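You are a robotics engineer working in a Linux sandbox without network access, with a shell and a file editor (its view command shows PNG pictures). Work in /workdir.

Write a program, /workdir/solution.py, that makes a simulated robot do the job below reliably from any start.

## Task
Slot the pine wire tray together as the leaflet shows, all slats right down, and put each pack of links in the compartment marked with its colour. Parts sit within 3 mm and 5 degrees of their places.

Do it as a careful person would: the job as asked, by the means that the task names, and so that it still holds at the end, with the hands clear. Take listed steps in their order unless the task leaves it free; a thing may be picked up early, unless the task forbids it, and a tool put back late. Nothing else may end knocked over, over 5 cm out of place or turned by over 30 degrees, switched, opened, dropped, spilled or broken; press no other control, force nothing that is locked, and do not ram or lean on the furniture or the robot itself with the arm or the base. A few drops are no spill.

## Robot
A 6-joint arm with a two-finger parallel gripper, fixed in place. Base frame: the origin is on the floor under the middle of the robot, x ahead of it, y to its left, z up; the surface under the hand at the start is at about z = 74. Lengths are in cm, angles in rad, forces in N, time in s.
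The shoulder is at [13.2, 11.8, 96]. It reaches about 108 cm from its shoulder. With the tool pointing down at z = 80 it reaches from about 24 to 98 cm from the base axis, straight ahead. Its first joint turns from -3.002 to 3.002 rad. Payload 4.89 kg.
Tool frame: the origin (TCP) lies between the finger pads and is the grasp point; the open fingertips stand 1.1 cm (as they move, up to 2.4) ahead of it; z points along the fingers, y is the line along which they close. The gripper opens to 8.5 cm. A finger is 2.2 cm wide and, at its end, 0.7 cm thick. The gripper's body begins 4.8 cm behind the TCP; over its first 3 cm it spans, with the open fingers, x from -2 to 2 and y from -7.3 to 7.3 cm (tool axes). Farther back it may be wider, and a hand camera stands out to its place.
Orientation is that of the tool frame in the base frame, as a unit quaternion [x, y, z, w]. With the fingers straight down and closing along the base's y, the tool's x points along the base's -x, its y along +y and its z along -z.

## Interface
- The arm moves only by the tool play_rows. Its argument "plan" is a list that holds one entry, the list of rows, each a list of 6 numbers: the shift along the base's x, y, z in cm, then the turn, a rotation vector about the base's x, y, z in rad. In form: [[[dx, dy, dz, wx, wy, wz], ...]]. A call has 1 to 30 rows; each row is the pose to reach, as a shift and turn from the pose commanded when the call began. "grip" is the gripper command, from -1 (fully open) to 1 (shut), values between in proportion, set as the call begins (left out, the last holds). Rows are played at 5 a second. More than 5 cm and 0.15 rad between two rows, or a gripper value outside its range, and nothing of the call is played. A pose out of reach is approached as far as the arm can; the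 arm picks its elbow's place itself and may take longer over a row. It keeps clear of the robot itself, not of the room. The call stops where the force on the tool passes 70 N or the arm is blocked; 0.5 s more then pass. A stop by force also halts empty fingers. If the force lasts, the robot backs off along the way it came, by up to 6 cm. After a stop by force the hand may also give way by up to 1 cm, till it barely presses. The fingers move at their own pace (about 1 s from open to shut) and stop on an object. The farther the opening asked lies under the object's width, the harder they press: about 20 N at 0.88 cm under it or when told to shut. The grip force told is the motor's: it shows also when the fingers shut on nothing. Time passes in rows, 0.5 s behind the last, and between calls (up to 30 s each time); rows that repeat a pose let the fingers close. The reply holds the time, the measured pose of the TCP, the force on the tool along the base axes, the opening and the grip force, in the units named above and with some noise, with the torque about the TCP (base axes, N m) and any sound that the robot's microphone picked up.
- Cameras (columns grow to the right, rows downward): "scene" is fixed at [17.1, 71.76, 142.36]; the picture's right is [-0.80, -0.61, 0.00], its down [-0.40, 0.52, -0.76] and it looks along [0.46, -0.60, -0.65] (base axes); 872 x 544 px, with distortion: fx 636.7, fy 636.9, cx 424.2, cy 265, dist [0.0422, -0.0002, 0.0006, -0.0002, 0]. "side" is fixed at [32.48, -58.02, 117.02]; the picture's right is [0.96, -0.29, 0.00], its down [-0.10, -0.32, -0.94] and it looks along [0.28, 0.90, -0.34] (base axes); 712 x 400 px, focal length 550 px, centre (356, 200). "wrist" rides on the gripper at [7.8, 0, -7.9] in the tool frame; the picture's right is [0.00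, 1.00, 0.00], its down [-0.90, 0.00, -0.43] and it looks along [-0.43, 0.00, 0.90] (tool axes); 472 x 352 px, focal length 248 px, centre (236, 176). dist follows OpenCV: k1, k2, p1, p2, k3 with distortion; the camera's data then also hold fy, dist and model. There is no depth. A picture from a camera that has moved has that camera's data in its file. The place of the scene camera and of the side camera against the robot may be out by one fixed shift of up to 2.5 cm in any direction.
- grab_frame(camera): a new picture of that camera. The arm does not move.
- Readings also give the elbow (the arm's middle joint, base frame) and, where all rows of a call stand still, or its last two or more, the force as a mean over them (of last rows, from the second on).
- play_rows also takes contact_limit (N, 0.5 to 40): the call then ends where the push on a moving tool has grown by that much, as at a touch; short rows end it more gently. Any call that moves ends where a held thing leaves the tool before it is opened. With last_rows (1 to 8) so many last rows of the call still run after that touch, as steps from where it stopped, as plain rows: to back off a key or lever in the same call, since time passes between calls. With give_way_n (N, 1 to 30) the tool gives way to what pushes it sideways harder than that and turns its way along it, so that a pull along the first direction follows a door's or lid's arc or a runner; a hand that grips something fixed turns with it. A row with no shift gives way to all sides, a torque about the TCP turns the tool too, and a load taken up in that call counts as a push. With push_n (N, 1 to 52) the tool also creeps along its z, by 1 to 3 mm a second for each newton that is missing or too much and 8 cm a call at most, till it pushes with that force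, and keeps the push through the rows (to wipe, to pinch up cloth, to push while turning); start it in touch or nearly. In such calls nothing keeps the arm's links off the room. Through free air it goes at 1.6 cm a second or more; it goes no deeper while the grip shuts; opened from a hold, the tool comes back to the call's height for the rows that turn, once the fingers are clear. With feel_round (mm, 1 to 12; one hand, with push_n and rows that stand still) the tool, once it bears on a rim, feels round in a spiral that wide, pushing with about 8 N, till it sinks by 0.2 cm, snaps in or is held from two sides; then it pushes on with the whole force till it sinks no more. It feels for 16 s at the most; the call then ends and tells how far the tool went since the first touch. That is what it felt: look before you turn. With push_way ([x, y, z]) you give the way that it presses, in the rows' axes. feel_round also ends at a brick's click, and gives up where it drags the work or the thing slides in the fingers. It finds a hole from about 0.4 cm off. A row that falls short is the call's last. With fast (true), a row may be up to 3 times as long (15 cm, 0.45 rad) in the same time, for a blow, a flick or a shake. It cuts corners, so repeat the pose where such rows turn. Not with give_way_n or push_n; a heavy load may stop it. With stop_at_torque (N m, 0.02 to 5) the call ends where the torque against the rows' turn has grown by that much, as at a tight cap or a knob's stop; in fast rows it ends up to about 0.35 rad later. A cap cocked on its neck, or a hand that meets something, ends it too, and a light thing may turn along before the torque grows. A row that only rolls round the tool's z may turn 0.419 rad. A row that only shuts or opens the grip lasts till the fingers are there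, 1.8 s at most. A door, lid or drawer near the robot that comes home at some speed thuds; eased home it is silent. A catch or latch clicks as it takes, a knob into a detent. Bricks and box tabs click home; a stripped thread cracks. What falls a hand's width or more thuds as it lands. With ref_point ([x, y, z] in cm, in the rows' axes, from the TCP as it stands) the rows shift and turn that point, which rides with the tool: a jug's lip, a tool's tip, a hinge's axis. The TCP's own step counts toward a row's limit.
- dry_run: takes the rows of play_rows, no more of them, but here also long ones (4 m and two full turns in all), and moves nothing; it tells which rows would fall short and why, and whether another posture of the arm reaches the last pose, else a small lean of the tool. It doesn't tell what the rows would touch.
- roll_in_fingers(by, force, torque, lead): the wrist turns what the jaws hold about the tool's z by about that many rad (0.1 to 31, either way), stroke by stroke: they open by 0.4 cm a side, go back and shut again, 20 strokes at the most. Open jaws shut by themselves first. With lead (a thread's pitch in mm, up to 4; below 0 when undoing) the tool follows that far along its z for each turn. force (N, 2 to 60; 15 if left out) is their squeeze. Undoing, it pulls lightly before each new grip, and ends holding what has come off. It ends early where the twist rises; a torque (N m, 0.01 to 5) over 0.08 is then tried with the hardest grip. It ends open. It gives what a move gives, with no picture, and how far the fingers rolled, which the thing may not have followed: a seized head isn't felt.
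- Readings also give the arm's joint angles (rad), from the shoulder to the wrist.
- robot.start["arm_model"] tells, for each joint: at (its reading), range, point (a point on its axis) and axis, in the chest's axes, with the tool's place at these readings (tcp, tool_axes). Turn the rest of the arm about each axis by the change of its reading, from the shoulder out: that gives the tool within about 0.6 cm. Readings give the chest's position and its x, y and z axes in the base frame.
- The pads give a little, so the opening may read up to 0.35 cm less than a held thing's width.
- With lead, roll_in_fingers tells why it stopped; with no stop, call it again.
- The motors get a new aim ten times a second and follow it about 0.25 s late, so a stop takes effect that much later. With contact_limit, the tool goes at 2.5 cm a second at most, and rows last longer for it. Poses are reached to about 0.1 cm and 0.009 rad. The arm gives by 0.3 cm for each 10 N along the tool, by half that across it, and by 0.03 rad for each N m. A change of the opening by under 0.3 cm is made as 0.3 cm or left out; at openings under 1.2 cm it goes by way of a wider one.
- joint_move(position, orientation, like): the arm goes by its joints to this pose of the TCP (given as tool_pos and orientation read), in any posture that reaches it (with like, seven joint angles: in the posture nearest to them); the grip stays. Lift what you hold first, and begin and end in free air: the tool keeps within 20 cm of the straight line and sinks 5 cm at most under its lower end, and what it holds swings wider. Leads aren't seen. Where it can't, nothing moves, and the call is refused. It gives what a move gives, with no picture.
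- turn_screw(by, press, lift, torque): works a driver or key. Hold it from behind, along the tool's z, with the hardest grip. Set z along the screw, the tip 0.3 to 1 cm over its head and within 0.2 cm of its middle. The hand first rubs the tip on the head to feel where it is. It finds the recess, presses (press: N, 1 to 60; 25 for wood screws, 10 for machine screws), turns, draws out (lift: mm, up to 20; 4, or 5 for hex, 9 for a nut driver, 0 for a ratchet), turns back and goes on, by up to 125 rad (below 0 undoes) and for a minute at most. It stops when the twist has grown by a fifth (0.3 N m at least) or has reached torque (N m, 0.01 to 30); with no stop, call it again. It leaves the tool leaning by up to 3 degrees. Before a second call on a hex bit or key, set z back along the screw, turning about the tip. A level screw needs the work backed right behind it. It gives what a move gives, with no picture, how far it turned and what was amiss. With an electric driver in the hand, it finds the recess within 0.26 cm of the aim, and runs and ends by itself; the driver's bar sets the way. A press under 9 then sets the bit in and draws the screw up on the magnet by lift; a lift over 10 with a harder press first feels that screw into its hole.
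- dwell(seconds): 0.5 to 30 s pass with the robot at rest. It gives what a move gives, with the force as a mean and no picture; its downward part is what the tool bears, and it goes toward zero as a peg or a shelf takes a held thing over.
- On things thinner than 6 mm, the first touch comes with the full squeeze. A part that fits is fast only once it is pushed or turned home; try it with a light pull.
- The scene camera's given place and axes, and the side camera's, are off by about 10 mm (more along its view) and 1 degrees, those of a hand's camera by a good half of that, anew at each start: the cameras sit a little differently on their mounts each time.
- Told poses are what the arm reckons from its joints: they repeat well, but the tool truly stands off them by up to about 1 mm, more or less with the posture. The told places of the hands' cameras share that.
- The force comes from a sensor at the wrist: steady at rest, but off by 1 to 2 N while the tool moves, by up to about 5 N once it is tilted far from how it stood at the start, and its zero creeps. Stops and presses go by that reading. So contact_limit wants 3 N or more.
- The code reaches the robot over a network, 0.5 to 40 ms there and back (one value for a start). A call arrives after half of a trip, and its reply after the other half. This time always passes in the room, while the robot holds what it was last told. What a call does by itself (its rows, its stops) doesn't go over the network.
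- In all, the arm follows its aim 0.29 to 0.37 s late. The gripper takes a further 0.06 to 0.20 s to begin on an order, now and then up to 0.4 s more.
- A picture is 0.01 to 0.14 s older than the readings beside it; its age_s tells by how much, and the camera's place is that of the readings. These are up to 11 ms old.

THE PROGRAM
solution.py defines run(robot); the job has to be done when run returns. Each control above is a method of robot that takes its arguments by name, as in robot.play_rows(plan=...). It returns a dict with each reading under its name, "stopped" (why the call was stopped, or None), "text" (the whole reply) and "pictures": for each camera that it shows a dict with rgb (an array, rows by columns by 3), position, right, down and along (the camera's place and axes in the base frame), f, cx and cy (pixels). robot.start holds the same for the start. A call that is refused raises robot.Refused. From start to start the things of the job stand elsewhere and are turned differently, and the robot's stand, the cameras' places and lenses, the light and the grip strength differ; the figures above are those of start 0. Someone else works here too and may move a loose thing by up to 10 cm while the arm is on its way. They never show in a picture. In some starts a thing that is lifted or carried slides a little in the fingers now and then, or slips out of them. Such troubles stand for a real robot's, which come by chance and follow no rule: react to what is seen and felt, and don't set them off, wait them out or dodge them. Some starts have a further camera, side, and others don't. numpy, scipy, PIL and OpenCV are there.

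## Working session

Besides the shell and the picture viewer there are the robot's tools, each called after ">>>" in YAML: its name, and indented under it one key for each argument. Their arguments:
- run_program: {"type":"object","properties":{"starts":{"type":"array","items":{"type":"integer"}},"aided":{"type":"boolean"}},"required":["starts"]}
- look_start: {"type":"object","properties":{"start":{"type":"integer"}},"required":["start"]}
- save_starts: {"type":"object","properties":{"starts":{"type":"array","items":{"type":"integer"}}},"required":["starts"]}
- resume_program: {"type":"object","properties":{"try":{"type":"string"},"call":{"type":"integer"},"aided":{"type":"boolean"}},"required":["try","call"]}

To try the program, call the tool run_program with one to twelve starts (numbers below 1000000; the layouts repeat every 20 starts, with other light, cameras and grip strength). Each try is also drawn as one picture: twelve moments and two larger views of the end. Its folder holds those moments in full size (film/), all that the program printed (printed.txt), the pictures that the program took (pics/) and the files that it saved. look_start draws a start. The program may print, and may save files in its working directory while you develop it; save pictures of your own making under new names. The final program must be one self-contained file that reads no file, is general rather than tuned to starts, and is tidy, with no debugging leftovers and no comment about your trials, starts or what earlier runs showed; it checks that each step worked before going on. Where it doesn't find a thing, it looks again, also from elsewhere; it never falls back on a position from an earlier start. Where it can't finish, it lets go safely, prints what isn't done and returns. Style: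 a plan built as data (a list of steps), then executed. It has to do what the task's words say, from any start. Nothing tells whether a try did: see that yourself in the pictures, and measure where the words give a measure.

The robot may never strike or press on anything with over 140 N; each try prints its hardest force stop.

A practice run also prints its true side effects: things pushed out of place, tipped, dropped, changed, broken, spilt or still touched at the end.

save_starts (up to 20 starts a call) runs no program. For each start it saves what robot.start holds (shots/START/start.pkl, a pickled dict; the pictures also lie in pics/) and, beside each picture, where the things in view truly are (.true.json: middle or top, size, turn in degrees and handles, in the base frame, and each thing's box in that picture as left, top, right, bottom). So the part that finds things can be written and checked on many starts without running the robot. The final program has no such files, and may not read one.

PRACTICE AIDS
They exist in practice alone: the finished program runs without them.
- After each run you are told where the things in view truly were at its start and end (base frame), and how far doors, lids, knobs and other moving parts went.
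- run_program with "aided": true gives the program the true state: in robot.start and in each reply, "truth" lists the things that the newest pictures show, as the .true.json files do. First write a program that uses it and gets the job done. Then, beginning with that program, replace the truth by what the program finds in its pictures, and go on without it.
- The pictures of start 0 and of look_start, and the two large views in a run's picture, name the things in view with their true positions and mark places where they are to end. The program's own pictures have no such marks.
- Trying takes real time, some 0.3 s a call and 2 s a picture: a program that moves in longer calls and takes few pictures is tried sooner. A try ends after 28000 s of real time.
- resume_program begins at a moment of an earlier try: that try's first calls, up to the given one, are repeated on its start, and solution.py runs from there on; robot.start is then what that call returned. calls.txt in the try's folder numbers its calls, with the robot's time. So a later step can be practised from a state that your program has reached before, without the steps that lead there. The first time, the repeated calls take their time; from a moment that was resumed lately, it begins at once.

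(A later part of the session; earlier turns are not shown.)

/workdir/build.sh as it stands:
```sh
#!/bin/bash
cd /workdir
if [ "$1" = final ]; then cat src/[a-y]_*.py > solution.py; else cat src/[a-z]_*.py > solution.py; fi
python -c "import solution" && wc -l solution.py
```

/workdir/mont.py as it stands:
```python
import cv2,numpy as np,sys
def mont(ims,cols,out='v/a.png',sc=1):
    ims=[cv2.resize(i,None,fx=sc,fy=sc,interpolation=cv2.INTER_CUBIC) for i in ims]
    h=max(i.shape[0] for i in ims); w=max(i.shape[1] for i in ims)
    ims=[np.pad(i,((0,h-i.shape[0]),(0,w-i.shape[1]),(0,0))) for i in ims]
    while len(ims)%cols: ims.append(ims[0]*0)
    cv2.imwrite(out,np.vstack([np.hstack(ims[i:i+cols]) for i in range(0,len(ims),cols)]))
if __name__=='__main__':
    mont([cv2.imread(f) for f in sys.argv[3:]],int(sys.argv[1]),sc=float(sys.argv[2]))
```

```bash
cd /workdir && cat src/e_pack.py src/f_bench.py
```

```text
# ---------------------------------------------------------------------------- finding packs

# Hue and its tolerance in degrees, and least saturation.  'band' is a pack's paper and its copper.
HUES = {'band': (20, 11.5, 0.21), 'red': (-8, 16, 0.45), 'yellow': (53, 10, 0.58),
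        'green': (155, 25, 0.34), 'blue': (205, 20, 0.42)}
BAND_HALF, SLEEVE_HALF = 0.7, 2.55      # along a pack: band, then coloured sleeves, then copper
LYING = (1, 1, 0, 0.3, 0, 0)            # slack of a pack that lies on a known top


def soft(value, width):
    return np.clip(0.5 + value / width, 0, 1)


def tint(view, colour):
    """How surely each pixel has a colour.  Black and white are judged against nearby bands."""
    hue, saturation, value = view.hsv
    if colour in HUES:
        middle, tolerance, least = HUES[colour]
        sure = (soft(tolerance - abs((hue - middle + 180) % 360 - 180), 6)
                * soft(saturation - least, 0.1) * soft(value * saturation - 13, 10))
    else:
        band = cv2.erode(tint(view, 'band'), np.ones((5, 5))) + 1e-4
        lightness = value * cv2.blur(band, (121, 121)) / cv2.blur(band * value + 1e-4, (121, 121))
        sure = (soft(0.38 - lightness, 0.16) if colour == 'black' else
                soft(lightness - 1.0, 0.3) * soft(0.15 - saturation, 0.08))
    if colour == 'band':
        return sure
    return cv2.morphologyEx(sure, cv2.MORPH_CLOSE, np.ones((5, 5)))     # over glints and gaps


def spot_pack(view, colour, middle, radius):
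    """The rough pose of a pack, taken to lie level with a point and near it, or None; and its score."""
    per_cm = 4
    grid = level_grid(np.add(middle, (0, 0, 0.9)), radius + 3, per_cm)
    seen = view.sees(grid)
    band, sleeve = (cv2.GaussianBlur(view.read(tint(view, name), grid) * seen, (0, 0), 1) for name in ('band', colour))
    copper = np.minimum(4 * cv2.dilate(band, np.ones((3, 3))), 1)
    parts = [(band, 0), (sleeve, -1.5), (sleeve, 1.5)] + (colour == 'black') * [(copper, -2.75), (copper, 2.75)]
    best, found = 0.35, None
    for yaw in np.arange(-90, 90, 10) * DEG:
        turn = pose(yaw=yaw)[:2, :2]
        shares = [np.mean([shifted(plan, turn @ (x, y), per_cm) for y in (-0.8, 0, 0.8)], 0) for plan, x in parts]
        scores = 0.8 * np.min(shares, 0) + 0.2 * np.mean(shares, 0)
        if scores.max() > best:
            best, found = scores.max(), raised(pose(*grid.reshape(-1, 3)[scores.argmax()], yaw), -0.9)
    return found, best


def pack_face(view, where, blur, solids):
    """Points over a pack and just round it as a view sees it, and their due band and sleeve tints."""
    towards = unit(carried(inv(where), view.camera[:3, 3])[1:])
    across = np.array([towards[1], -towards[0]])
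    hexagon = PACK_WIDTH / 2 * np.array([(np.cos(a), np.sin(a)) for a in np.arange(6) * 60 * DEG])
    edge = hexagon[np.argmax(hexagon @ across)]
    front = hexagon[hexagon @ (-edge[1], edge[0]) > -0.01]
    front = front[np.argsort(front @ across)]
    x, side = (a.ravel() for a in np.meshgrid(spread(-2.8, 2.8, 0.15), spread(-1.7, 1.7, 0.15)))
    height = np.interp(side, front @ across, front @ towards)
    points = np.c_[x, np.outer(side, across) + np.outer(height, towards)]
    inside = soft(edge @ across - abs(side), 3 * blur)
    sleeved = soft(SLEEVE_HALF - abs(x), 3 * blur) - soft(BAND_HALF - abs(x), 3 * blur)
    seen = view.sees(carried(where, points), solids)
    return points[seen], ((inside * (1 - sleeved))[seen], (inside * sleeved)[seen])


def fit_pack(views, colour, where, slack, solids=()):
    """Fit a pack to the pictures: its pose, and how well its least agreeing part agrees (0 to 1)."""
    tints = [(tint(view, 'band'), tint(view, colour)) for view in views]
    for blur in (0.3, 0.12):
        parts = []
        for view, images in zip(views, tints):
            pixels = blur * view.focal[0] / norm((where - view.camera)[:3, 3])
            points, dues = pack_face(view, where, blur, solids)
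            parts += [(view, cv2.GaussianBlur(image, (0, 0), pixels), weight, points, due)
                      for image, weight, due in zip(images, (1, 0.5), dues)]

        def misses(at):
            return np.concatenate([weight * (view.read(image, carried(at, points)) - due)
                                   for view, image, weight, points, due in parts])

        where = adjust(where, slack, misses, 0.4)
    return where, min(view.read(image, carried(where, points[due > 0.9])).sum() / max((due > 0.9).sum(), 25)
                      for view, image, _, points, due in parts)


def find_pack(views, colour, middle, radius, solids):
    """The pose of a pack that two views both show near a point, or None."""
    rough = [spot_pack(view, colour, middle, radius)[0] for view in views]
    if any(guess is None for guess in rough):
        return None
    eyes = np.array([view.camera[:3, 3] for view in views])
    rays = unit(np.array(rough)[:, :3, 3] - eyes)
    ranges = np.linalg.lstsq(np.c_[rays[0], -rays[1]], eyes[1] - eyes[0], rcond=None)[0]
    where = pose(*(eyes + ranges[:, None] * rays).mean(0), coords(rough[-1])[3])
    where, agreeing = fit_pack(views, colour, where, (1, 1, 1, 0.3, 0, 0), solids)
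    return where if agreeing > 0.35 else None


def spot_upended_pack(view, floor):
    """The middle of a pack that stands on end near a point, known by the lattice of its links' ends, or None."""
    per_cm = 12
    grid = level_grid(np.add(floor, (0, 0, PACK_LENGTH)), 12, per_cm)
    plan = np.log(view.read(view.rgb[..., 0], grid) + 30)
    grain = np.tanh(25 * (plan - gaussian_filter(plan, 1.3))) * view.sees(grid)
    waves = [np.exp(2j * np.pi * grid @ (np.cos(a), np.sin(a), 0) / LINK_ROWS) for a in np.arange(0, 180, 10) * DEG]
    strengths = np.array([abs(gaussian_filter(grain * wave, per_cm / 2)) for wave in waves])
    scores = strengths.reshape(3, -1, *plan.shape).min(0).max(0)
    return raised(pose(*grid.reshape(-1, 3)[scores.argmax()]), -PACK_LENGTH / 2) if scores.max() > 0.12 else None


# ------------------------------------------------------------------------ the bench, as seen

Slat = namedtuple('Slat', 'kind pose')


class Bench:
    """What is known of where everything stands, and the looking that keeps it true."""

    def __init__(self, robot, arm):
        self.robot, self.arm = robot, arm
        self.mount, self.gains = np.eye(4), 1.0
        self.tray = pose(z=TABLE_HEIGHT + BOARD[2] + PLATE[2])
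        self.board = None
        self.dots = {}
        self.holders = []               # the blocks that the slats came in, in the board's frame
        self.standing = []              # slats that stand upright on the board
        self.strays = []                # slats that have come to rest in any other way
        self.seated = []                # slats in the tray, in the tray's frame
        self.packs = {}
        self.upended = []               # packs that stand on end

    def ground(self):
        """The board and the table."""
        return [box(raised(self.board, -BOARD[2] / 2), BOARD), box(raised(self.board, -BOARD[2] - 5), (300, 300, 10))]

    def tray_solids(self):
        """The plate and then the seated slats."""
        plate = box(raised(self.tray, -PLATE[2] / 2), PLATE)
        return [plate] + [box(self.tray @ seat, kind.size) for kind, seat in self.seated]

    def woodwork(self):
        return (self.tray_solids() + [box(self.board @ holder, HOLDER) for holder in self.holders]
                + [box(where, kind.size) for kind, where in self.standing + self.strays])

    def things(self):
        return (self.woodwork() + [pack_solid(where) for where in self.packs.values()]
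                + [box(where, UPENDED_PACK) for where in self.upended])

    def missing(self, kind):
        return kind.count - sum(slat.kind == kind for slat in self.standing + self.strays + self.seated)

    def colour_at(self, seat):
        return min(self.dots, key=lambda colour: norm(self.dots[colour] - seat[:2, 3]))

    def in_tray(self, where):
        return box(raised(self.tray, WALL_HEIGHT / 2), (15.2, 22.8, WALL_HEIGHT + 1)).distance(where[:3, 3]) < 0

    def lies_across_tray(self, slat):
        return box(self.tray, (*PLATE[:2], 40)).distance(carried(slat.pose, solid_points(slat.kind.size, 1))).min() < 1

    def rise(self, hang=4.5):
        """Lift the hand till what hangs under its TCP clears everything; the height needed."""
        height = max(self.tray[2, 3] + WALL_HEIGHT, *(solid.top for solid in self.woodwork())) + hang + 1.5
        if self.arm.aim[2, 3] < height - 0.1:
            self.arm.move(self.arm.within_reach(at_height(self.arm.aim, height)), pace=2.0)
        return height

    def travel(self, hand, hang=4.5, **how):
        """Take the hand over everything to a pose, or to a safe height above it."""
        height = max(hand[2, 3], self.rise(hang))
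        self.arm.move(self.arm.within_reach(at_height(hand, height)), rest=2, **how)

    def snap(self):
        picture = self.robot.grab_frame(camera='wrist')['pictures']['wrist']
        return View(picture, self.mount, self.gains, hand_blockers(self.arm.hand, self.arm.opening))

    def look(self, hand):
        self.travel(hand, pace=4.0, grip=grip_for(FULLY_OPEN))
        return self.snap()

    def look_round(self, height, places):
        """Views with the hand at some places round the middle of the tray."""
        return [self.look(pose(*self.tray[:3, 3]) @ pose(*place, height)) for place in places]

    def look_at(self, where, height, places):
        """Views along a thing's length, with the hand over it and at places ahead and aside."""
        x, y, z, yaw = coords(where)[:4]
        rows = [[pose(x, y, z, yaw + turn) @ pose(*place, height) for place in places]
                for turn in (-np.pi, 0, np.pi) if abs(yaw + turn) < 110 * DEG]
        hands = min(rows, key=lambda row: max(map(self.arm.stretch, row)))
        farthest = max(hands, key=self.arm.stretch)
        return [self.look(self.arm.within_reach(farthest) @ inv(farthest) @ hand) for hand in hands]

    def wide_views(self):
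        """Views in which to seek the plate: the fixed cameras first, then from here and there."""
        for y in (None, 0, 30, -30, 55):
            if y is not None:
                yield self.look(pose(52, y, TABLE_HEIGHT + 38))
            for camera in self.robot.start['pictures']:
                if camera != 'wrist':
                    yield View(self.robot.grab_frame(camera=camera)['pictures'][camera])

    def find_plate(self):
        for view in self.wide_views():
            rough = spot_plate(view, (60, 0, self.tray[2, 3]), 70)
            if rough is not None:
                x, y, z = *rough[:2, 3], self.tray[2, 3]
                near = spot_plate(self.look(pose(x - 5, y, z + 24)), (x, y, z), 15)
                if near is not None:
                    self.tray = near
                    return
        raise Setback('the floor plate was not found')

    def calibrate_camera(self):
        middle = self.tray[:3, 3]
        views = [self.look(pose(*middle, yaw * DEG) @ pose(ahead, 0, height))
                 for yaw, ahead, height in ((0, 2, 12), (-90, 1, 19), (90, 2, 12), (90, 1, 20), (0, -3, 24))]
        result = calibrate(views, self.tray)
        if result is None:
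            raise Setback('the views of the floor plate do not agree')
        self.mount, self.tray = result
        views[-1].camera = views[-1].told @ self.mount
        self.gains = white_balance(views[-1], self.tray)
        self.dots = read_dots(views[-1], self.tray)

    def tray_edges(self):
        edges = [plate_edges()]
        for kind, seat in self.seated:
            top = slat_edges(kind)
            edges.append(np.stack([carried(seat, top[:, 0]), top[:, 1] @ seat[:3, :3].T], 1))
        return np.concatenate(edges)

    def track_tray(self, views):
        """Follow the tray, which lies loose on the board."""
        fits = [fit_edges(views, self.tray_edges(), self.tray, FLAT, reaches, self.things())
                for reaches in ((5, 2), (24, 12, 6, 3, 2))]
        where, agreeing = max(fits, key=lambda fit: fit[1])
        if agreeing < 0.35:
            raise Setback('the tray is not where it was')
        self.tray = where

    def survey(self):
        """Look the whole board over and note the tray, every loose slat and every pack."""
        self.rise(hang=12)
        views = self.look_round(24, ((4, 4), (-3, -4), (-6, -24), (-18, -17), (-18, 0), (-18, 17), (-6, 24)))
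        board = find_board(views, raised(self.tray, -PLATE[2]) if self.board is None else self.board)
        self.board = self.board if board is None else board
        if self.board is None:
            raise Setback('the board was not found')
        self.standing, self.strays, self.upended = [], [], []
        self.tray = seek_edges(views[:2], self.tray_edges(), self.tray)
        self.track_tray(views[:2])
        self.note_slats(views)
        self.note_packs(views)

    def note_slats(self, views):
        for kind in (LONG, SHORT):
            known = self.tray_solids() + [box(where, other.size).grown(0.8) for other, where in self.standing]
            found = find_standing_slats(views, kind, self.board[:3, 3], 42, known) if self.missing(kind) else []
            self.standing += [Slat(kind, where) for where in found[:self.missing(kind)]]
        self.holders = self.holders or [inv(self.board) @ where @ pose(along, 0, (HOLDER[2] - kind.size[2]) / 2)
                                        for kind, where in self.standing for along in kind.holders]
        for kind in (LONG, SHORT):
            for _ in range(self.missing(kind)):
                where = self.find_stray(views, kind, box(raised(self.board, 5), (BOARD[0], BOARD[1] + 10, 12)))
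                if where is not None:
                    self.strays.append(Slat(kind, where))

    def note_packs(self, views):
        measured = 0
        for colour in self.dots:
            sightings = [spot_pack(view, colour, raised(self.board, PACK_HEIGHT / 2)[:3, 3], 42) for view in views]
            ranked = np.argsort([-score for _, score in sightings])[:2]
            rough = sightings[ranked[0]][0]
            if rough is not None:
                measured += self.note_pack([views[k] for k in ranked], colour, rough, 8)
        if measured < len(self.dots) and len(self.seated) == LONG.count + SHORT.count:
            self.upended = list(islice(self.scan_for_upended(), 1))

    def scan_for_upended(self):
        """Pass low over the tray and what lies before it, and tell each pack seen standing on end."""
        for place in product((5, -1, 11, -7, -13, -19), (-15, -7.5, 0, 7.5, 15)):
            view, = self.look_round(14, [place])
            for top in self.tray_solids()[:1] + self.ground():
                where = spot_upended_pack(view, at_height(self.arm.hand, top.top)[:3, 3])
                if where is not None and self.floor_height(where) == top.top:
                    yield where

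    def find_stray(self, views, kind, region):
        dots = [dot for colour, dot in self.dots.items() if colour != 'white']
        evidence = [stray_pine(view, self.tray, dots, self.woodwork()) for view in views]
        return SlatSearch(kind, views, evidence, self.ground() + self.woodwork(), region).best()

    def strike_off(self, slat):
        self.standing = [other for other in self.standing if other is not slat]
        self.strays = [other for other in self.strays if other is not slat]

    def locate_stray(self, slat):
        """Take a slat off the lists; its pose, any way up, from a closer look all round it."""
        self.strike_off(slat)
        kind, rough = slat
        views = self.look_at(rough, 20, ((-5, -9), (6, -9), (0, 0), (6, 9), (-5, 9)))
        where = self.find_stray(views, kind, box(rough, kind.size).grown(3))
        if where is None:
            raise Setback(f'the {kind.name} is not where it was')
        return where

    def locate_standing(self, slat):
        """Take a standing slat off the list; its exact pose, seen from straight in line with it."""
        self.strike_off(slat)
        kind, rough = slat
        over = raised(rough if rough[0, 0] > 0 else rough @ HALF_TURN, 11)
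        in_line = [over @ pose(ahead) for ahead in (0, -2, -4, -6, 2, 4)]
        view = self.look(min(in_line, key=lambda hand: max(self.arm.stretch(hand), MOST_STRETCH)))
        where, agreeing = fit_edges([view], slat_edges(kind), rough, FLAT, solids=self.things())
        if agreeing < 0.45:
            raise Setback(f'the {kind.name} is not where it was')
        return where

    def measure_pack(self, views, colour, rough, radius):
        """The pose of a pack near a place, or None; on the top under it, unless it is clearly higher."""
        where = find_pack(views, colour, rough[:3, 3], radius, self.tray_solids())
        if where is not None and where[2, 3] < self.rest_height(where) + 0.18:
            where = at_height(where, self.rest_height(where))
            where, _ = fit_pack(views, colour, where, LYING, self.tray_solids())
        return where

    def floor_height(self, where):
        """The height of the plate, the board or the table, whichever lies under a place."""
        return max(solid.top for solid in self.tray_solids()[:1] + self.ground() if solid.lies_under(where))

    def rest_height(self, where):
        """The height of the middle of a pack that lies flat at a place."""
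        return self.floor_height(where) + PACK_HEIGHT / 2

    def note_pack(self, views, colour, rough, radius):
        """Note a pack's pose; whether the views gave it exactly."""
        exact = self.measure_pack(views, colour, rough, radius)
        self.packs[colour] = rough if exact is None else exact
        return exact is not None

    def locate_pack(self, colour):
        """Take a pack off the list; its exact pose.  Its neighbours are measured with it."""
        if colour not in self.packs:
            raise Setback(f'the {colour} pack was not found')
        rough = self.packs.pop(colour)
        aside = 2.5 if self.in_tray(rough) else 5
        views = self.look_at(rough, 12, ((6, -aside), (6, aside)))
        if self.in_tray(rough):
            self.track_tray(views)
        where = self.measure_pack(views, colour, rough, 12)
        if where is None or norm((where - rough)[:2, 3]) > 3.5:
            raise Setback(f'the {colour} pack is not where it was')
        for other, near in self.packs.items():
            if norm((near - where)[:2, 3]) < 10 and not self.in_tray(near):
                self.note_pack(views, other, near, 12)
        return where
```

```bash
cd /workdir && ls runs | tail -20; for s in 499 562 478 520; do echo == $s; ls runs/026_start$s; cat runs/026_start$s/printed.txt | cut -c1-200; wc -l runs/026_start$s/calls.txt; done; cat sub.py lg.sh lg2.sh ll.py
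```

```text
021_start268
021_start289
021_start310
021_start331
022_start142
023_start205
024_start205
025_start205
026_start352
026_start373
026_start394
026_start415
026_start436
026_start457
026_start478
026_start499
026_start520
026_start541
026_start562
026_start583
== 499
calls.txt
film
film.png
pics
printed.txt
solution.py
put its pack in the far right compartment: the fingers did not close on it as they should
put its pack in the far right compartment: the fingers did not close on it as they should
put its pack in the far right compartment: the black pack has moved
put its pack in the far right compartment: the black pack has moved
put its pack in the far right compartment: the black pack has moved
put its pack in the far right compartment: the black pack has moved
put its pack in the far right compartment: the black pack has moved
put its pack in the far right compartment: the black pack has moved
put its pack in the far right compartment: the black pack was not found
put its pack in the far right compartment: the black pack has moved
put its pack in the far right compartment: the black pack has moved
put its pack in the far right compartment: the black pack has moved
put its pack in the far right compartment: the black pack has moved
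put its pack in the far right compartment: the black pack has moved
put its pack in the far right compartment: the black pack has moved
put its pack in the far right compartment: the black pack has moved
Not done: put its pack in the far right compartment
707 runs/026_start499/calls.txt
== 562
calls.txt
film
film.png
pics
printed.txt
solution.py
slot in the left inner short slat: a move was cut short (stopped in row 5: the held thing left the tool; the commanded pose is now the measured one)
slot in the right inner short slat: no short slat was found standing free
slot in the right inner short slat: a move fell short
slot in the right inner short slat: no edge of the board is in reach to raise the short slat at
slot in the right inner short slat: no edge of the board is in reach to raise the short slat at
slot in the right inner short slat: no edge of the board is in reach to raise the short slat at
slot in the right inner short slat: a move fell short
slot in the right inner short slat: a move fell short
slot in the right inner short slat: a move fell short
Not done: slot in the right inner short slat; put its pack in the far left compartment; put its pack in the far middle compartment; put its pack in the far right compartment; put its pack in the near 
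667 runs/026_start562/calls.txt
== 478
calls.txt
film
film.png
pics
printed.txt
solution.py
slot in the far long slat: a move was cut short (stopped in row 20: the held thing left the tool; the commanded pose is now the measured one)
slot in the near long slat: a move was cut short (stopped in row 4: the held thing left the tool; the commanded pose is now the measured one)
slot in the near long slat: the fingers did not close on it as they should
slot in the near long slat: the fingers did not close on it as they should
slot in the near long slat: the fingers did not close on it as they should
slot in the near long slat: a move fell short
slot in the near long slat: the fingers did not close on it as they should
slot in the near long slat: the fingers did not close on it as they should
put its pack in the near middle compartment: a move was cut short (stopped in row 15: the held thing left the tool; the commanded pose is now the measured one)
The tray is slotted together and stocked.
902 runs/026_start478/calls.txt
== 520
calls.txt
film
film.png
pics
printed.txt
solution.py
slot in the right inner short slat: the short slat did not go into its slot
slot in the right inner short slat: the short slat did not go into its slot
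The tray is slotted together and stocked.
506 runs/026_start520/calls.txt
import glob,re
def sub(old, new):
    hits=[p for p in glob.glob('/workdir/src/*.py') if old in open(p).read()]
    if len(hits)!=1 or open(hits[0]).read().count(old)!=1: print('!!! NO/MULTI MATCH',hits,old[:90]); return
    s=open(hits[0]).read(); open(hits[0],'w').write(s.replace(old,new))
def redef(name,new):
    """replace a whole def"""
    for p in glob.glob('/workdir/src/[a-y]*.py'):
        s=open(p).read(); m=re.search(r'^( *)def '+name+r'\(.*?\n(?:(?:\1 +.*)?\n)*',s,re.M)
        if m:
            body=m.group(0); tail=body[len(body.rstrip('\n')):]
            open(p,'w').write(s[:m.start()]+(new.strip('\n')+tail if new else '')+s[m.end():]); return
    print('!!! NO DEF',name)
#!/bin/bash
# lg.sh RUN PATTERN N [occurrence]
awk -v p="$2" -v k="${4:-1}" '$0~p{c++} c>=k{print}' runs/$1/out.txt | grep -v "'grip': -1.0\|fit_edges\|fit_pack\|>> choose\|>> approach\|>> pick\|>> find_stray\|= find_stray\|>> over_seat\|   packs\|   standing\|>> free_place\|carry_over\|>> locate_stray\|>> close_on\|^!! \|= set_down\|>> set_down" | awk '/ pic /{l=$0; next} l{print l; l=""} {print}' | sed 's/^ *//; s/M\[.*\] w/w/; s/the force on the tool.*//; s/notched slat //; s/wrist TRUTH//' | cut -c1-150 | head -$3
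#!/bin/bash
awk -v p="$2" -v k="${4:-1}" '$0~p{c++} c>=k{print}' runs/$1/out.txt | grep -v "'grip': -1.0\|fit_edges\|>> choose\|>> approach\|>> pick\|reach_in\|>> find_stray\|= find_stray\|>> over_seat\|   packs\|   standing\|   strays\|>> free_place\|carry_over\|>> locate_\|>> close_on\|^!! \|= set_down\|>> set_down\|find_board\|= shift\|= fetch" | awk '/ pic /{l=$0; next} l{print l; l=""} {print}' | sed 's/^ *//; s/M\[.*\] w/w/; s/the force on the tool.*//; s/notched slat //; s/wrist TRUTH//; s/link pack //; s/((5.80 2.60 2.25).* 0) /../; s/ t=[0-9.]*//' | cut -c1-130 | head -$3
import pickle,sys,cv2,numpy as np
from mont import mont
L=pickle.load(open(sys.argv[1],'rb'))
if len(sys.argv)==2:
    print([(i,o['tag'],list(o['pictures'])[0][:2]) for i,o in enumerate(L)])
else:
    ims=[]
    for i in map(int,sys.argv[4:]):
        im=list(L[i]['pictures'].values())[0]['rgb'][...,::-1].copy(); cv2.putText(im,f"{i} {L[i]['tag']}",(5,340),0,.5,(255,0,255),1); ims.append(im)
    mont(ims,int(sys.argv[2]),sc=float(sys.argv[3]))
```

```bash
cd /workdir && ./build.sh && sed -n '1,6p' runs/026_start562/calls.txt | cut -c1-300; ls runs/026_start562/pics | wc -l; ls runs/026_start499/pics | wc -l; ls runs/026_start478/pics | wc -l; cat runs/026_start562/pics/$(ls runs/026_start562/pics | grep json | tail -1)
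```

```text
1668 solution.py
1 0.1 s grab_frame
2 3.4 s play_rows
3 3.4 s grab_frame
4 5.5 s play_rows
5 8.7 s play_rows
6 12.0 s play_rows
294
438
500
{"position": [66.87, 71.02, 103.15], "right": [1.0, 0.0044, 0.002], "down": [0.0031, -0.9033, 0.429], "along": [0.0036, -0.4291, -0.9033], "f": 248.2, "cx": 236.0, "cy": 176.0, "age_s": 0.096}
```

>>> run_program:
  starts: [499,562,478,520]
  aided: true

```text
start 499: the program ran to its end; ended at 1364 s after 742 calls; force stops 0; side effects: none; picture: runs/027_start499/film.png
truly, at the start (base frame, cm): long notched slat middle [64.5, 36.0, 77.9], turned 0.0 degrees; long notched slat middle [64.5, 40.5, 77.9], turned 0.0 degrees; long notched slat middle [64.5, 45.0, 77.9], turned 0.0 degrees; short notched slat middle [64.5, -2.0, 77.5], turned -90.0 degrees; short notched slat middle [64.5, -6.0, 77.5], turned -90.0 degrees; short notched slat middle [64.5, -10.0, 77.5], turned -90.0 degrees; short notched slat middle [64.5, -14.0, 77.5], turned -90.0 degrees; red link pack middle [52.5, 13.5, 76.1], turned 0.0 degrees; blue link pack middle [51.2, 28.0, 76.1], turned 107.0 degrees; black link pack middle [46.8, 19.3, 75.8], turned -143.0 degrees; green link pack middle [52.7, 2.5, 76.1], turned -12.0 degrees; white link pack middle [45.0, 26.4, 75.1], turned 80.0 degrees; yellow link pack middle [52.5, 8.5, 76.1], turned 0.0 degrees
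truly, at the end (base frame, cm): long notched slat middle [75.9, 15.9, 78.5], turned -91.0 degrees; long notched slat middle [68.4, 15.9, 78.5], turned -91.0 degrees; long notched slat middle [60.7, 16.0, 78.5], turned 89.0 degrees; short notched slat middle [68.4, 27.3, 78.9], turned -91.0 degrees; short notched slat middle [68.2, 4.5, 78.9], turned -91.0 degrees; short notched slat middle [68.4, 19.7, 78.9], turned -91.0 degrees; short notched slat middle [68.3, 12.1, 78.9], turned -91.0 degrees; red link pack middle [72.3, 23.4, 77.5], turned 89.0 degrees; blue link pack middle [72.1, 15.9, 77.5], turned 90.0 degrees; black link pack middle [46.6, 19.2, 75.7], turned -142.0 degrees; green link pack middle [64.7, 23.6, 77.5], turned -90.0 degrees; white link pack middle [64.6, 15.9, 77.5], turned 90.0 degrees; yellow link pack middle [64.5, 8.3, 77.5], turned 90.0 degrees; tray kit board middle [64.5, 16.0, 75.3], turned -90.0 degrees; grooved pine floor middle [68.3, 15.9, 75.7], turned -91.0 degrees
far right: the fingers did not close on it as they should
far right: the black pack has moved
near left: the green pack has moved
Not done: far right
sim t 1364.2 pics 229 real 1323

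start 562: the program ran to its end; ended at 830 s after 438 calls; force stops 0; side effects: none; picture: runs/027_start562/film.png
truly, at the start (base frame, cm): long notched slat middle [74.5, 51.0, 77.9], turned 0.0 degrees; long notched slat middle [74.5, 55.5, 77.9], turned 0.0 degrees; long notched slat middle [74.5, 60.0, 77.9], turned 0.0 degrees; short notched slat middle [74.5, 13.0, 77.5], turned -90.0 degrees; short notched slat middle [74.5, 9.0, 77.5], turned -90.0 degrees; short notched slat middle [74.5, 5.0, 77.5], turned -90.0 degrees; short notched slat middle [74.5, 1.0, 77.5], turned -90.0 degrees; red link pack middle [62.5, 28.5, 76.1], turned 0.0 degrees; blue link pack middle [63.2, 45.6, 76.1], turned 129.0 degrees; black link pack middle [55.6, 35.4, 75.1], turned -91.0 degrees; green link pack middle [62.5, 18.5, 76.1], turned 0.0 degrees; white link pack middle [62.5, 38.5, 76.1], turned 0.0 degrees; yellow link pack middle [62.5, 23.5, 76.1], turned 0.0 degrees
truly, at the end (base frame, cm): long notched slat middle [85.8, 31.2, 78.5], turned 90.0 degrees; long notched slat middle [78.3, 31.1, 78.5], turned -90.0 degrees; long notched slat middle [70.6, 31.1, 78.5], turned 90.0 degrees; short notched slat middle [78.2, 42.5, 78.9], turned -90.0 degrees; short notched slat middle [78.3, 19.7, 78.9], turned -90.0 degrees; short notched slat middle [78.2, 34.9, 78.9], turned -90.0 degrees; short notched slat middle [78.2, 27.4, 78.9], turned -90.0 degrees; red link pack middle [82.1, 38.8, 77.5], turned -90.0 degrees; blue link pack middle [82.1, 31.2, 77.5], turned 90.0 degrees; black link pack middle [82.1, 23.5, 77.5], turned -89.0 degrees; green link pack middle [74.5, 38.6, 77.5], turned -90.0 degrees; white link pack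 middle [74.4, 31.1, 77.5], turned -90.0 degrees; yellow link pack middle [74.5, 23.6, 77.5], turned -89.0 degrees; tray kit board middle [74.5, 31.0, 75.3], turned -90.0 degrees; grooved pine floor middle [78.2, 31.1, 75.7], turned -90.0 degrees
near long slat: the long slat has slid in the fingers
The tray is slotted together and stocked.
sim t 830.0 pics 83 real 853

start 478: the program ran to its end; ended at 2119 s after 1322 calls; force stops 0; side effects: links white on the floor; picture: runs/027_start478/film.png
truly, at the start (base frame, cm): long notched slat middle [74.5, 41.0, 77.9], turned 0.0 degrees; long notched slat middle [74.5, 45.5, 77.9], turned 0.0 degrees; long notched slat middle [74.5, 50.0, 77.9], turned 0.0 degrees; short notched slat middle [74.5, 3.0, 77.5], turned -90.0 degrees; short notched slat middle [74.5, -1.0, 77.5], turned -90.0 degrees; short notched slat middle [74.5, -5.0, 77.5], turned -90.0 degrees; short notched slat middle [74.5, -9.0, 77.5], turned -90.0 degrees; red link pack middle [62.5, 18.5, 76.1], turned 0.0 degrees; blue link pack middle [59.3, 34.8, 76.1], turned 140.0 degrees; black link pack middle [62.5, 23.5, 76.1], turned 0.0 degrees; green link pack middle [62.5, 8.5, 76.1], turned 0.0 degrees; white link pack middle [54.5, 27.7, 75.1], turned 85.0 degrees; yellow link pack middle [62.5, 13.5, 76.1], turned 0.0 degrees; tray kit board middle [74.5, 21.0, 75.3], turned -90.0 degrees; grooved pine floor middle [78.0, 21.0, 75.7], turned -90.0 degrees
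truly, at the end (base frame, cm): long notched slat middle [85.6, 21.0, 78.5], turned -90.0 degrees; long notched slat middle [78.1, 21.0, 78.5], turned -90.0 degrees; long notched slat middle [70.4, 21.1, 78.5], turned 90.0 degrees; short notched slat middle [78.1, 32.4, 78.9], turned -90.0 degrees; short notched slat middle [78.0, 9.6, 78.9], turned -90.0 degrees; short notched slat middle [78.1, 24.8, 78.9], turned -90.0 degrees; short notched slat middle [78.1, 17.2, 78.9], turned -90.0 degrees; red link pack middle [81.9, 28.6, 77.5], turned 90.0 degrees; blue link pack middle [81.8, 21.0, 77.5], turned 89.0 degrees; black link pack middle [81.9, 13.4, 77.5], turned 89.0 degrees; green link pack middle [74.3, 28.6, 77.5], turned 89.0 degrees; white link pack middle [26.9, -14.0, 1.1], turned 91.0 degrees; yellow link pack middle [74.3, 13.4, 77.5], turned 89.0 degrees; tray kit board middle [74.5, 21.0, 75.3], turned -90.0 degrees; grooved pine floor middle [78.0, 21.0, 75.7], turned -90.0 degrees; wire tray leaflet middle [103.3, 10.8, 87.3], turned -91.0 degrees
far long slat: the long slat has slid in the fingers
near middle: (row 15: the held thing left the tool; the commanded pose is n
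near middle: (row 4: the held thing left the tool; the commanded pose is no
near middle: the white pack is not where it was
near middle: the white pack was not found
Not done: near middle
sim t 2119.1 pics 515 real 2194

start 520: the program ran to its end; ended at 968 s after 491 calls; force stops 0; side effects: none; picture: runs/027_start520/film.png
truly, at the start (base frame, cm): long notched slat middle [64.5, 41.0, 77.9], turned 0.0 degrees; long notched slat middle [64.5, 45.5, 77.9], turned 0.0 degrees; long notched slat middle [64.5, 50.0, 77.9], turned 0.0 degrees; short notched slat middle [64.5, 3.0, 77.5], turned -90.0 degrees; short notched slat middle [64.5, -1.0, 77.5], turned -90.0 degrees; short notched slat middle [64.5, -5.0, 77.5], turned -90.0 degrees; short notched slat middle [64.5, -9.0, 77.5], turned -90.0 degrees; red link pack middle [52.5, 18.5, 76.1], turned 0.0 degrees; blue link pack middle [46.6, 30.6, 75.1], turned 89.0 degrees; black link pack middle [45.1, 23.2, 75.1], turned 71.0 degrees; green link pack middle [52.5, 8.5, 76.1], turned 0.0 degrees; white link pack middle [52.5, 28.5, 76.1], turned 0.0 degrees; yellow link pack middle [52.5, 13.5, 76.1], turned 0.0 degrees; tray kit board middle [64.5, 21.0, 75.3], turned -90.0 degrees; grooved pine floor middle [68.0, 21.0, 75.7], turned -90.0 degrees; wire tray leaflet middle [96.1, 10.8, 87.3], turned -99.0 degrees
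truly, at the end (base frame, cm): long notched slat middle [75.8, 21.2, 78.5], turned -90.0 degrees; long notched slat middle [68.3, 21.2, 78.5], turned -90.0 degrees; long notched slat middle [60.6, 21.3, 78.5], turned 90.0 degrees; short notched slat middle [68.3, 32.6, 78.9], turned -90.0 degrees; short notched slat middle [68.3, 17.4, 78.9], turned -90.0 degrees; short notched slat middle [68.3, 25.0, 78.9], turned -90.0 degrees; short notched slat middle [74.7, -3.9, 77.5], turned -180.0 degrees; red link pack middle [72.1, 28.8, 77.5], turned 89.0 degrees; blue link pack middle [72.1, 21.3, 77.5], turned 90.0 degrees; black link pack middle [72.1, 13.6, 77.5], turned 90.0 degrees; green link pack middle [64.5, 28.9, 77.5], turned -90.0 degrees; white link pack middle [64.4, 21.3, 77.5], turned -90.0 degrees; yellow link pack middle [64.5, 13.6, 77.5], turned 90.0 degrees; tray kit board middle [64.5, 21.0, 75.3], turned -90.0 degrees; grooved pine floor middle [68.2, 21.2, 75.7], turned -90.0 degrees
right end short slat: the short slat did not go into its slot
right inner short slat: the short slat did not go into its slot
The tray is slotted together and stocked.
sim t 967.8 pics 98 real 1015
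```

```bash
cd /workdir && grep -n ">> slot_slat\|PRINT" runs/027_start520/out.txt; ./lg.sh 027_start520 ">> slot_slat" 150 5
```

```text
68:>> slot_slat long slat <7.60 0.00 2.10|90.0 0.0 0.0>
126:>> slot_slat long slat <0.00 0.00 2.10|90.0 0.0 0.0>
185:>> slot_slat long slat <-7.60 0.00 2.10|90.0 0.0 0.0>
244:>> slot_slat short slat <0.00 11.40 2.50|0.0 0.0 0.0>
302:>> slot_slat short slat <0.00 -11.40 2.50|0.0 0.0 0.0>
352:PRINT slot in the right end short slat: the short slat did not go into its slot
394:>> slot_slat short slat <0.00 -11.40 2.50|0.0 0.0 0.0>
428:>> slot_slat short slat <0.00 3.80 2.50|0.0 0.0 0.0>
486:>> slot_slat short slat <0.00 -3.80 2.50|0.0 0.0 0.0>
537:PRINT slot in the right inner short slat: the short slat did not go into its slot
579:>> slot_slat short slat <0.00 -3.80 2.50|0.0 0.0 0.0>
1071:PRINT The tray is slotted together and stocked.
1072:PRINT sim t 967.8 pics 98 real 1015
>> slot_slat short slat <0.00 -11.40 2.50|0.0 0.0 0.0>
>> insert_slat short slat <0.00 -11.40 2.50|0.0 0.0 0.0>
>> take_slat short slat <0.00 -11.40 2.50|0.0 0.0 0.0>
= choose_grasp (0.02 ((17.80 0.60 5.00) <-1.90 0.00 1.60|0.0 -10.0 0.0> <1.59 0.00 -1.91|0.0 10.0 0.0> 0.60 1.80 <0.00 0.00 2.50|0.0 0.0 0.0> 0.00) <6
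>> locate_standing (short slat <64.53 -1.01 77.43|-0.1 0.0 0.0>)
#140 t=263.6 <66.26 32.41 87.27|-0.2 -9.8 0.1> F[0.2, -0.5, -0.4] w0.0 {} 
#142 pic 26  short [64.5, -1.0, 77.5] yaw -90.0 tilt 0 inhand [ -0.1    0.05 -10.91]
= locate_standing <64.57 -1.03 77.43|-0.2 0.0 0.0>
= choose_grasp (0.02 ((17.80 0.60 5.00) <-1.90 0.00 1.60|0.0 -10.0 0.0> <1.59 0.00 -1.91|0.0 10.0 0.0> 0.60 1.80 <0.00 0.00 2.50|0.0 0.0 0.0> 0.00) <6
#143 t=268.1 <61.97 -1.05 87.30|-0.4 -9.8 0.1> F[0.5, -0.3, 0.0] w1.8 {'grip': 0.58} 
#144 t=269.6 <61.96 -1.06 83.39|-0.4 -9.8 0.1> F[0.6, -0.5, -0.7] w1.8 {} 
>> reach_in (0.02 ((17.80 0.60 5.00) <-1.90 0.00 1.60|0.0 -10.0 0.0> <1.59 0.00 -1.91|0.0 10.0 0.0> 0.60 1.80 <0.00 0.00 2.50|0.0 0.0 0.0> 0.00) <62.6
#145 t=271.9 <62.54 -1.03 79.67|-0.4 -9.8 0.1> F[0.9, -0.9, 0.6] w1.8 {'cont': 6} 
#146 t=273.6 <62.75 -1.03 78.96|-0.4 -9.8 0.1> F[0.2, -1.2, 0.2] w1.8 {'cont': 4} 
= reach_in ((17.80 0.60 5.00) <-1.90 0.00 1.60|0.0 -10.0 0.0> <1.53 0.00 -1.82|0.0 10.0 0.0> 0.60 1.80 <0.00 0.00 2.50|0.0 0.0 0.0> 0.00)
#147 t=275.7 <62.75 -1.03 78.97|-0.4 -9.8 0.1> F[0.3, -1.0, 0.2] w0.6 {'grip': 1.0} 
#148 t=277.4 <62.73 -1.01 82.00|-0.4 -9.8 0.1> F[1.4, -0.5, -1.0] w0.6 {} 
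= take_slat <0.00 -11.40 2.50|0.0 0.0 0.0>
#149 t=279.0 <62.75 -1.02 89.08|-0.4 -9.8 0.1> F[1.0, 0.0, -1.2] w0.6 {} 
#150 t=282.7 <65.25 8.54 88.99|-0.4 -9.8 0.1> F[0.7, -1.2, 0.4] w0.6 {} 
>> gauge_slat short slat <0.00 -11.40 2.50|0.0 0.0 0.0>
#151 pic 27  short [67.0, 8.6, 87.5] yaw -90.0 tilt 0 inhand [ 1.47  0.07 -1.77]
= over_seat <65.30 8.64 80.36|-0.3 -10.0 0.0>
#152 t=283.9 <65.33 8.68 88.37|-0.4 -9.8 0.1> F[0.9, -0.7, 0.3] w0.6 {'cont': 6} 
#153 t=287.1 <65.39 8.67 85.37|-0.4 -9.9 0.1> F[0.5, -0.7, 0.9] w0.6 {'cont': 6} STOP 3: 
#154 t=288.1 <65.40 8.66 85.88|-0.4 -9.8 0.1> F[0.7, 0.0, -0.6] w0.6 {} 
#155 pic 28  short [67.1, 8.7, 84.4] yaw -90.0 tilt 0 inhand [ 1.42  0.05 -1.75]
= over_seat <66.30 9.57 80.37|-0.3 -10.0 0.0>
#156 t=289.7 <66.35 9.59 85.75|-0.4 -9.8 0.1> F[1.0, -0.3, -0.5] w0.6 {} 
#157 t=292.5 <66.39 9.60 83.56|-0.4 -10.2 0.1> F[0.7, -0.8, 0.6] w0.6 {'cont': 8} STOP 1: 
#158 t=297.4 <66.37 9.60 83.55|-0.4 -10.2 0.1> F[-0.4, 0.9, 7.9] w0.6 {'push': 8} 
#159 t=302.2 <66.41 9.63 83.55|-0.2 -10.2 0.1> F[0.1, 2.2, 8.3] w0.6 {'push': 8} 
#160 t=307.1 <66.38 9.67 83.56|-0.3 -10.0 0.3> F[-1.5, 2.3, 8.9] w0.6 {'push': 8} 
PRINT slot in the right end short slat: the short slat did not go into its slot
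= free_place <66.66 46.03 77.43|90.0 0.0 0.0>
#161 t=310.7 <66.35 9.56 88.74|-0.3 -9.8 0.0> F[0.3, -0.2, -0.5] w0.6 {} 
#162 t=315.8 <66.53 26.89 88.84|44.8 -9.8 0.0> F[0.8, -0.8, 0.0] w0.6 {} 
#163 t=320.8 <66.73 44.21 88.92|89.7 -9.7 0.2> F[1.0, -1.2, -0.4] w0.6 {} 
#164 t=321.9 <66.73 44.19 88.92|89.7 -9.7 0.2> F[0.7, -1.2, -0.3] w0.6 {} 
#165 t=325.8 <66.71 44.19 81.36|89.7 -9.7 0.2> F[0.2, 0.0, 0.7] w0.6 {'cont': 6} 
#166 t=329.1 <66.75 44.19 78.96|89.7 -10.0 0.1> F[0.6, 0.1, -0.2] w0.6 {'cont': 6} STOP 4: 
>> release 1.80
#167 t=330.9 <66.75 44.19 78.96|89.7 -10.0 0.1> F[0.6, -0.3, -0.5] w1.8 {'grip': 0.58} 
#168 t=332.6 <66.67 43.41 83.37|89.7 -10.0 0.1> F[0.3, -0.5, -0.6] w1.8 {} 
#169 t=333.9 <66.69 43.39 87.32|89.7 -10.0 0.1> F[-0.2, -0.2, 0.1] w1.8 {} 
>> survey
#170 t=335.5 <66.69 43.44 94.80|89.7 -10.0 0.1> F[-0.3, -0.9, 0.5] w1.8 {} 
#184 pic 35  short [66.7, 46.0, 77.5] yaw 0.0 tilt 0 inhand [  4.61   1.01 -22.78]
= find_board <64.48 21.03 74.93|-0.2 0.0 0.0>
strays [] 
>> slot_slat short slat <0.00 -11.40 2.50|0.0 0.0 0.0>
>> press_home
#185 t=365.8 <66.37 9.61 87.32|-0.0 -9.8 0.2> F[0.4, -0.1, 0.0] w0.0 {'grip': 1.0} 
#186 t=367.8 <66.36 9.63 84.85|-0.0 -9.8 0.2> F[0.3, -0.8, 0.1] w0.0 {'cont': 4} 
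>> feel_height 2.50 15
#187 t=370.7 <66.43 9.56 83.41|-0.1 -10.0 0.1> F[0.6, -0.4, 1.6] w0.0 {'cont': 15} STOP 1: 
#188 t=371.7 <66.35 9.66 84.82|-0.1 -10.0 0.1> F[0.3, -0.3, -0.5] w0.0 {} 
= feel_height 80.83
= press_home True
>> survey
#189 t=373.6 <66.33 9.64 94.79|-0.1 -9.9 0.1> F[0.2, -0.4, -0.8] w0.0 {} 
#203 pic 42  short [66.7, 46.0, 77.5] yaw 0.0 tilt 0 inhand [  4.61   0.92 -22.78]
= find_board <64.68 21.03 74.93|0.0 0.0 0.0>
strays [] 
>> slot_slat short slat <0.00 3.80 2.50|0.0 0.0 0.0>
>> insert_slat short slat <0.00 3.80 2.50|0.0 0.0 0.0>
>> take_slat short slat <0.00 3.80 2.50|0.0 0.0 0.0>
= choose_grasp (0.02 ((17.80 0.60 5.00) <-1.90 0.00 1.60|0.0 -10.0 0.0> <1.59 0.00 -1.91|0.0 10.0 0.0> 0.60 1.80 <0.00 0.00 2.50|0.0 0.0 0.0> 0.00) <6
>> locate_standing (short slat <64.55 -5.00 77.43|-0.1 0.0 0.0>)
#205 pic 43  short [64.5, -5.0, 77.5] yaw -90.0 tilt 0 inhand [ -0.06   0.04 -10.91]
= locate_standing <64.58 -5.02 77.43|-0.2 0.0 0.0>
= choose_grasp (0.02 ((17.80 0.60 5.00) <-1.90 0.00 1.60|0.0 -10.0 0.0> <1.59 0.00 -1.91|0.0 10.0 0.0> 0.60 1.80 <0.00 0.00 2.50|0.0 0.0 0.0> 0.00) <6
#206 t=403.5 <61.94 -5.04 87.30|-0.2 -9.9 0.1> F[1.6, 0.2, 0.0] w1.8 {'grip': 0.58} 
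#207 t=404.9 <61.93 -5.04 83.48|-0.2 -9.8 0.1> F[0.5, -0.6, 0.8] w1.75 {} 
>> reach_in (0.02 ((17.80 0.60 5.00) <-1.90 0.00 1.60|0.0 -10.0 0.0> <1.59 0.00 -1.91|0.0 10.0 0.0> 0.60 1.80 <0.00 0.00 2.50|0.0 0.0 0.0> 0.00) <62.6
#208 t=407.3 <62.55 -5.03 79.64|-0.2 -9.8 0.1> F[0.7, -0.7, 0.1] w1.75 {'cont': 6} 
#209 t=409.0 <62.72 -5.00 78.94|-0.2 -9.9 0.1> F[0.0, -0.7, -0.1] w1.75 {'cont': 4} 
= reach_in ((17.80 0.60 5.00) <-1.90 0.00 1.60|0.0 -10.0 0.0> <1.57 0.00 -1.81|0.0 10.0 0.0> 0.60 1.80 <0.00 0.00 2.50|0.0 0.0 0.0> 0.00)
#210 t=411.1 <62.72 -5.00 78.93|-0.2 -9.9 0.1> F[0.3, -0.5, -0.6] w0.6 {'grip': 1.0} 
#211 t=412.7 <62.70 -5.01 82.00|-0.2 -9.8 0.1> F[-0.1, -0.4, -1.2] w0.6 {} 
= take_slat <0.00 3.80 2.50|0.0 0.0 0.0>
#212 t=414.4 <62.69 -4.99 89.01|-0.2 -9.8 0.1> F[0.5, -0.1, -0.3] w0.6 {} 
#213 t=419.5 <64.24 12.13 88.98|-0.2 -9.8 0.1> F[0.3, -0.6, -0.4] w0.6 {} 
#214 t=423.5 <65.31 23.85 89.02|-0.2 -9.8 0.1> F[0.3, -0.1, -0.2] w0.6 {} 
>> gauge_slat short slat <0.00 3.80 2.50|0.0 0.0 0.0>
#215 pic 44  short [67.1, 23.9, 87.6] yaw -90.0 tilt 0 inhand [ 1.52  0.05 -1.7 ]
= over_seat <65.32 23.86 80.34|-0.2 -10.0 -0.0>
#216 t=424.8 <65.33 23.85 88.29|-0.2 -9.8 0.1> F[0.9, 0.2, -0.5] w0.6 {'cont': 6} 
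#217 t=427.9 <65.39 23.84 85.32|-0.2 -9.9 0.1> F[0.3, 0.2, 1.1] w0.6 {'cont': 6} STOP 3: 
#218 t=429.0 <65.36 23.85 85.83|-0.2 -9.8 0.1> F[0.3, 0.4, 0.1] w0.6 {} 
#219 pic 45  short [67.1, 23.9, 84.4] yaw -90.0 tilt 0 inhand [ 1.47  0.05 -1.7 ]
= over_seat <66.31 24.86 80.32|-0.2 -10.0 0.0>
#220 t=430.6 <66.31 24.83 85.70|-0.2 -9.8 0.1> F[-0.2, 0.0, -0.4] w0.6 {} 
#221 t=433.2 <66.39 24.85 83.51|-0.2 -9.8 0.1> F[0.0, -0.4, -0.5] w0.6 {'cont': 8} STOP 1: 
#222 t=438.1 <66.29 24.90 80.32|-0.2 -10.0 0.1> F[-1.3, -1.7, 7.2] w0.6 {'push': 8} 
>> release 1.60
#223 t=440.4 <66.29 24.90 80.33|-0.2 -10.0 0.1> F[0.2, -0.5, 0.3] w1.6 {'grip': 0.62} 
#224 t=442.1 <65.50 24.85 84.41|-0.2 -10.0 0.1> F[0.9, -0.3, 0.0] w1.6 {} 
>> press_home
#225 t=443.3 <65.54 24.84 87.28|-0.2 -10.0 0.1> F[0.2, 0.2, -0.6] w1.6 {} 
#226 t=444.6 <66.34 24.87 87.29|-0.2 -10.0 0.1> F[0.5, -0.4, -0.3] w0.0 {'grip': 1.0} 
#227 t=446.9 <66.33 24.89 84.74|-0.2 -10.0 0.1> F[0.4, 0.3, 0.6] w0.0 {'cont': 4} 
>> feel_height 2.50 15
#228 t=449.1 <66.33 24.88 83.88|-0.2 -10.0 0.1> F[1.2, 0.1, 1.4] w0.0 {'cont': 15} STOP : 
#229 t=450.2 <66.32 24.86 84.82|-0.2 -10.0 0.1> F[0.4, 0.1, -0.4] w0.0 {} 
= feel_height 81.30
= press_home True
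>> slot_slat short slat <0.00 -3.80 2.50|0.0 0.0 0.0>
>> insert_slat short slat <0.00 -3.80 2.50|0.0 0.0 0.0>
>> take_slat short slat <0.00 -3.80 2.50|0.0 0.0 0.0>
= choose_grasp (0.02 ((17.80 0.60 5.00) <-1.90 0.00 1.60|0.0 -10.0 0.0> <1.59 0.00 -1.91|0.0 10.0 0.0> 0.60 1.80 <0.00 0.00 2.50|0.0 0.0 0.0> 0.00) <6
>> locate_standing (short slat <64.54 -9.01 77.43|-0.1 0.0 0.0>)
#230 t=451.5 <66.33 24.88 87.30|-0.2 -10.0 0.1> F[0.9, -0.5, 0.0] w0.0 {} 
#232 pic 46  short [64.5, -9.0, 77.5] yaw -90.0 tilt 0 inhand [ -0.08   0.04 -10.86]
= locate_standing <64.57 -9.02 77.43|-0.3 0.0 0.0>
= choose_grasp (0.02 ((17.80 0.60 5.00) <-1.90 0.00 1.60|0.0 -10.0 0.0> <1.59 0.00 -1.91|0.0 10.0 0.0> 0.60 1.80 <0.00 0.00 2.50|0.0 0.0 0.0> 0.00) <6
#233 t=456.0 <61.91 -9.01 87.29|-0.5 -10.1 0.0> F[0.5, 0.6, 0.5] w1.88 {'grip': 0.58} 
#234 t=457.4 <61.90 -8.99 83.41|-0.5 -9.8 0.2> F[0.6, 0.0, 0.9] w1.88 {} 
>> reach_in (0.02 ((17.80 0.60 5.00) <-1.90 0.00 1.60|0.0 -10.0 0.0> <1.59 0.00 -1.91|0.0 10.0 0.0> 0.60 1.80 <0.00 0.00 2.50|0.0 0.0 0.0> 0.00) <62.6
#235 t=459.8 <62.55 -9.03 79.64|-0.5 -9.8 0.2> F[0.0, -0.4, 0.2] w1.88 {'cont': 6} 
#236 t=461.5 <62.75 -8.98 79.03|-0.5 -9.8 0.2> F[1.1, 0.1, 0.6] w1.88 {'cont': 4} 
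= reach_in ((17.80 0.60 5.00) <-1.90 0.00 1.60|0.0 -10.0 0.0> <1.52 0.00 -1.89|0.0 10.0 0.0> 0.60 1.80 <0.00 0.00 2.50|0.0 0.0 0.0> 0.00)
#237 t=463.6 <62.75 -8.99 79.03|-0.2 -9.8 0.1> F[1.2, -0.6, 0.7] w0.6 {'grip': 1.0} 
#238 t=465.2 <62.70 -9.01 82.03|-0.4 -9.8 0.1> F[0.7, 0.1, -0.1] w0.6 {} 
= take_slat <0.00 -3.80 2.50|0.0 0.0 0.0>
#239 t=466.9 <62.68 -9.02 89.04|-0.4 -9.8 0.1> F[1.0, 0.5, -0.1] w0.6 {} 
#240 t=472.0 <64.53 8.39 88.99|-0.4 -9.8 0.1> F[0.8, 0.4, -0.9] w0.6 {} 
#241 t=475.0 <65.29 16.25 89.05|-0.4 -9.8 0.1> F[0.4, -0.2, -0.3] w0.6 {} 
>> gauge_slat short slat <0.00 -3.80 2.50|0.0 0.0 0.0>
#242 pic 47  short [67.0, 16.3, 87.5] yaw -90.0 tilt 0 inhand [ 1.42  0.06 -1.82]
= over_seat <65.36 16.35 80.43|-0.2 -10.0 0.0>
#243 t=476.3 <65.42 16.36 88.42|-0.4 -9.8 0.1> F[0.2, 0.0, 0.1] w0.6 {'cont': 6} 
#244 t=479.4 <65.37 16.34 85.42|-0.4 -9.9 0.1> F[0.2, 0.1, 1.1] w0.6 {'cont': 6} STOP 3: 
#245 t=480.5 <65.39 16.33 85.92|-0.4 -9.8 0.1> F[0.5, 0.3, -1.3] w0.6 {} 
#246 pic 48  short [67.1, 16.4, 84.4] yaw -90.0 tilt 0 inhand [ 1.43  0.08 -1.79]
= over_seat <66.36 17.33 80.42|-0.3 -10.0 0.0>
#247 t=482.0 <66.34 17.31 85.78|-0.4 -9.8 0.1> F[0.4, 0.4, -0.2] w0.6 {} 
#248 t=484.8 <66.42 17.31 83.57|-0.4 -9.8 0.1> F[1.5, -0.1, -0.4] w0.6 {'cont': 8} STOP 1: 
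#249 t=489.7 <66.41 17.31 83.56|-0.3 -10.1 0.0> F[-0.5, 0.1, 6.6] w0.6 {'push': 8} 
#250 t=494.6 <66.41 17.33 83.55|-0.4 -10.1 0.1> F[-0.3, -0.6, 8.4] w0.6 {'push': 8} 
#251 t=499.4 <66.41 17.39 81.53|-0.4 -10.2 0.1> F[3.0, 1.4, 2.6] w0.6 {'push': 8} 
PRINT slot in the right inner short slat: the short slat did not go into its slot
= free_place <74.69 -3.97 77.43|-90.0 0.0 0.0>
#252 t=503.2 <66.33 17.36 88.89|-0.4 -9.8 0.1> F[-0.6, 0.6, -0.5] w0.6 {} 
#253 t=508.2 <70.55 7.52 88.93|-45.2 -9.6 0.0> F[1.0, 1.2, -0.1] w0.6 {} 
#254 t=513.3 <74.76 -2.20 88.97|-89.8 -9.7 -0.0> F[0.4, 0.5, -0.1] w0.6 {} 
#255 t=514.4 <74.77 -2.17 88.97|-89.8 -9.7 -0.0> F[0.1, 0.8, 0.2] w0.6 {} 
#256 t=518.2 <74.69 -2.20 81.45|-89.8 -9.7 -0.0> F[-0.3, 0.2, -0.4] w0.6 {'cont': 6} 
#257 t=521.5 <74.74 -2.19 79.04|-89.8 -9.7 -0.0> F[1.0, 0.7, -0.3] w0.6 {'cont': 6} STOP 3: 
>> release 1.80
```

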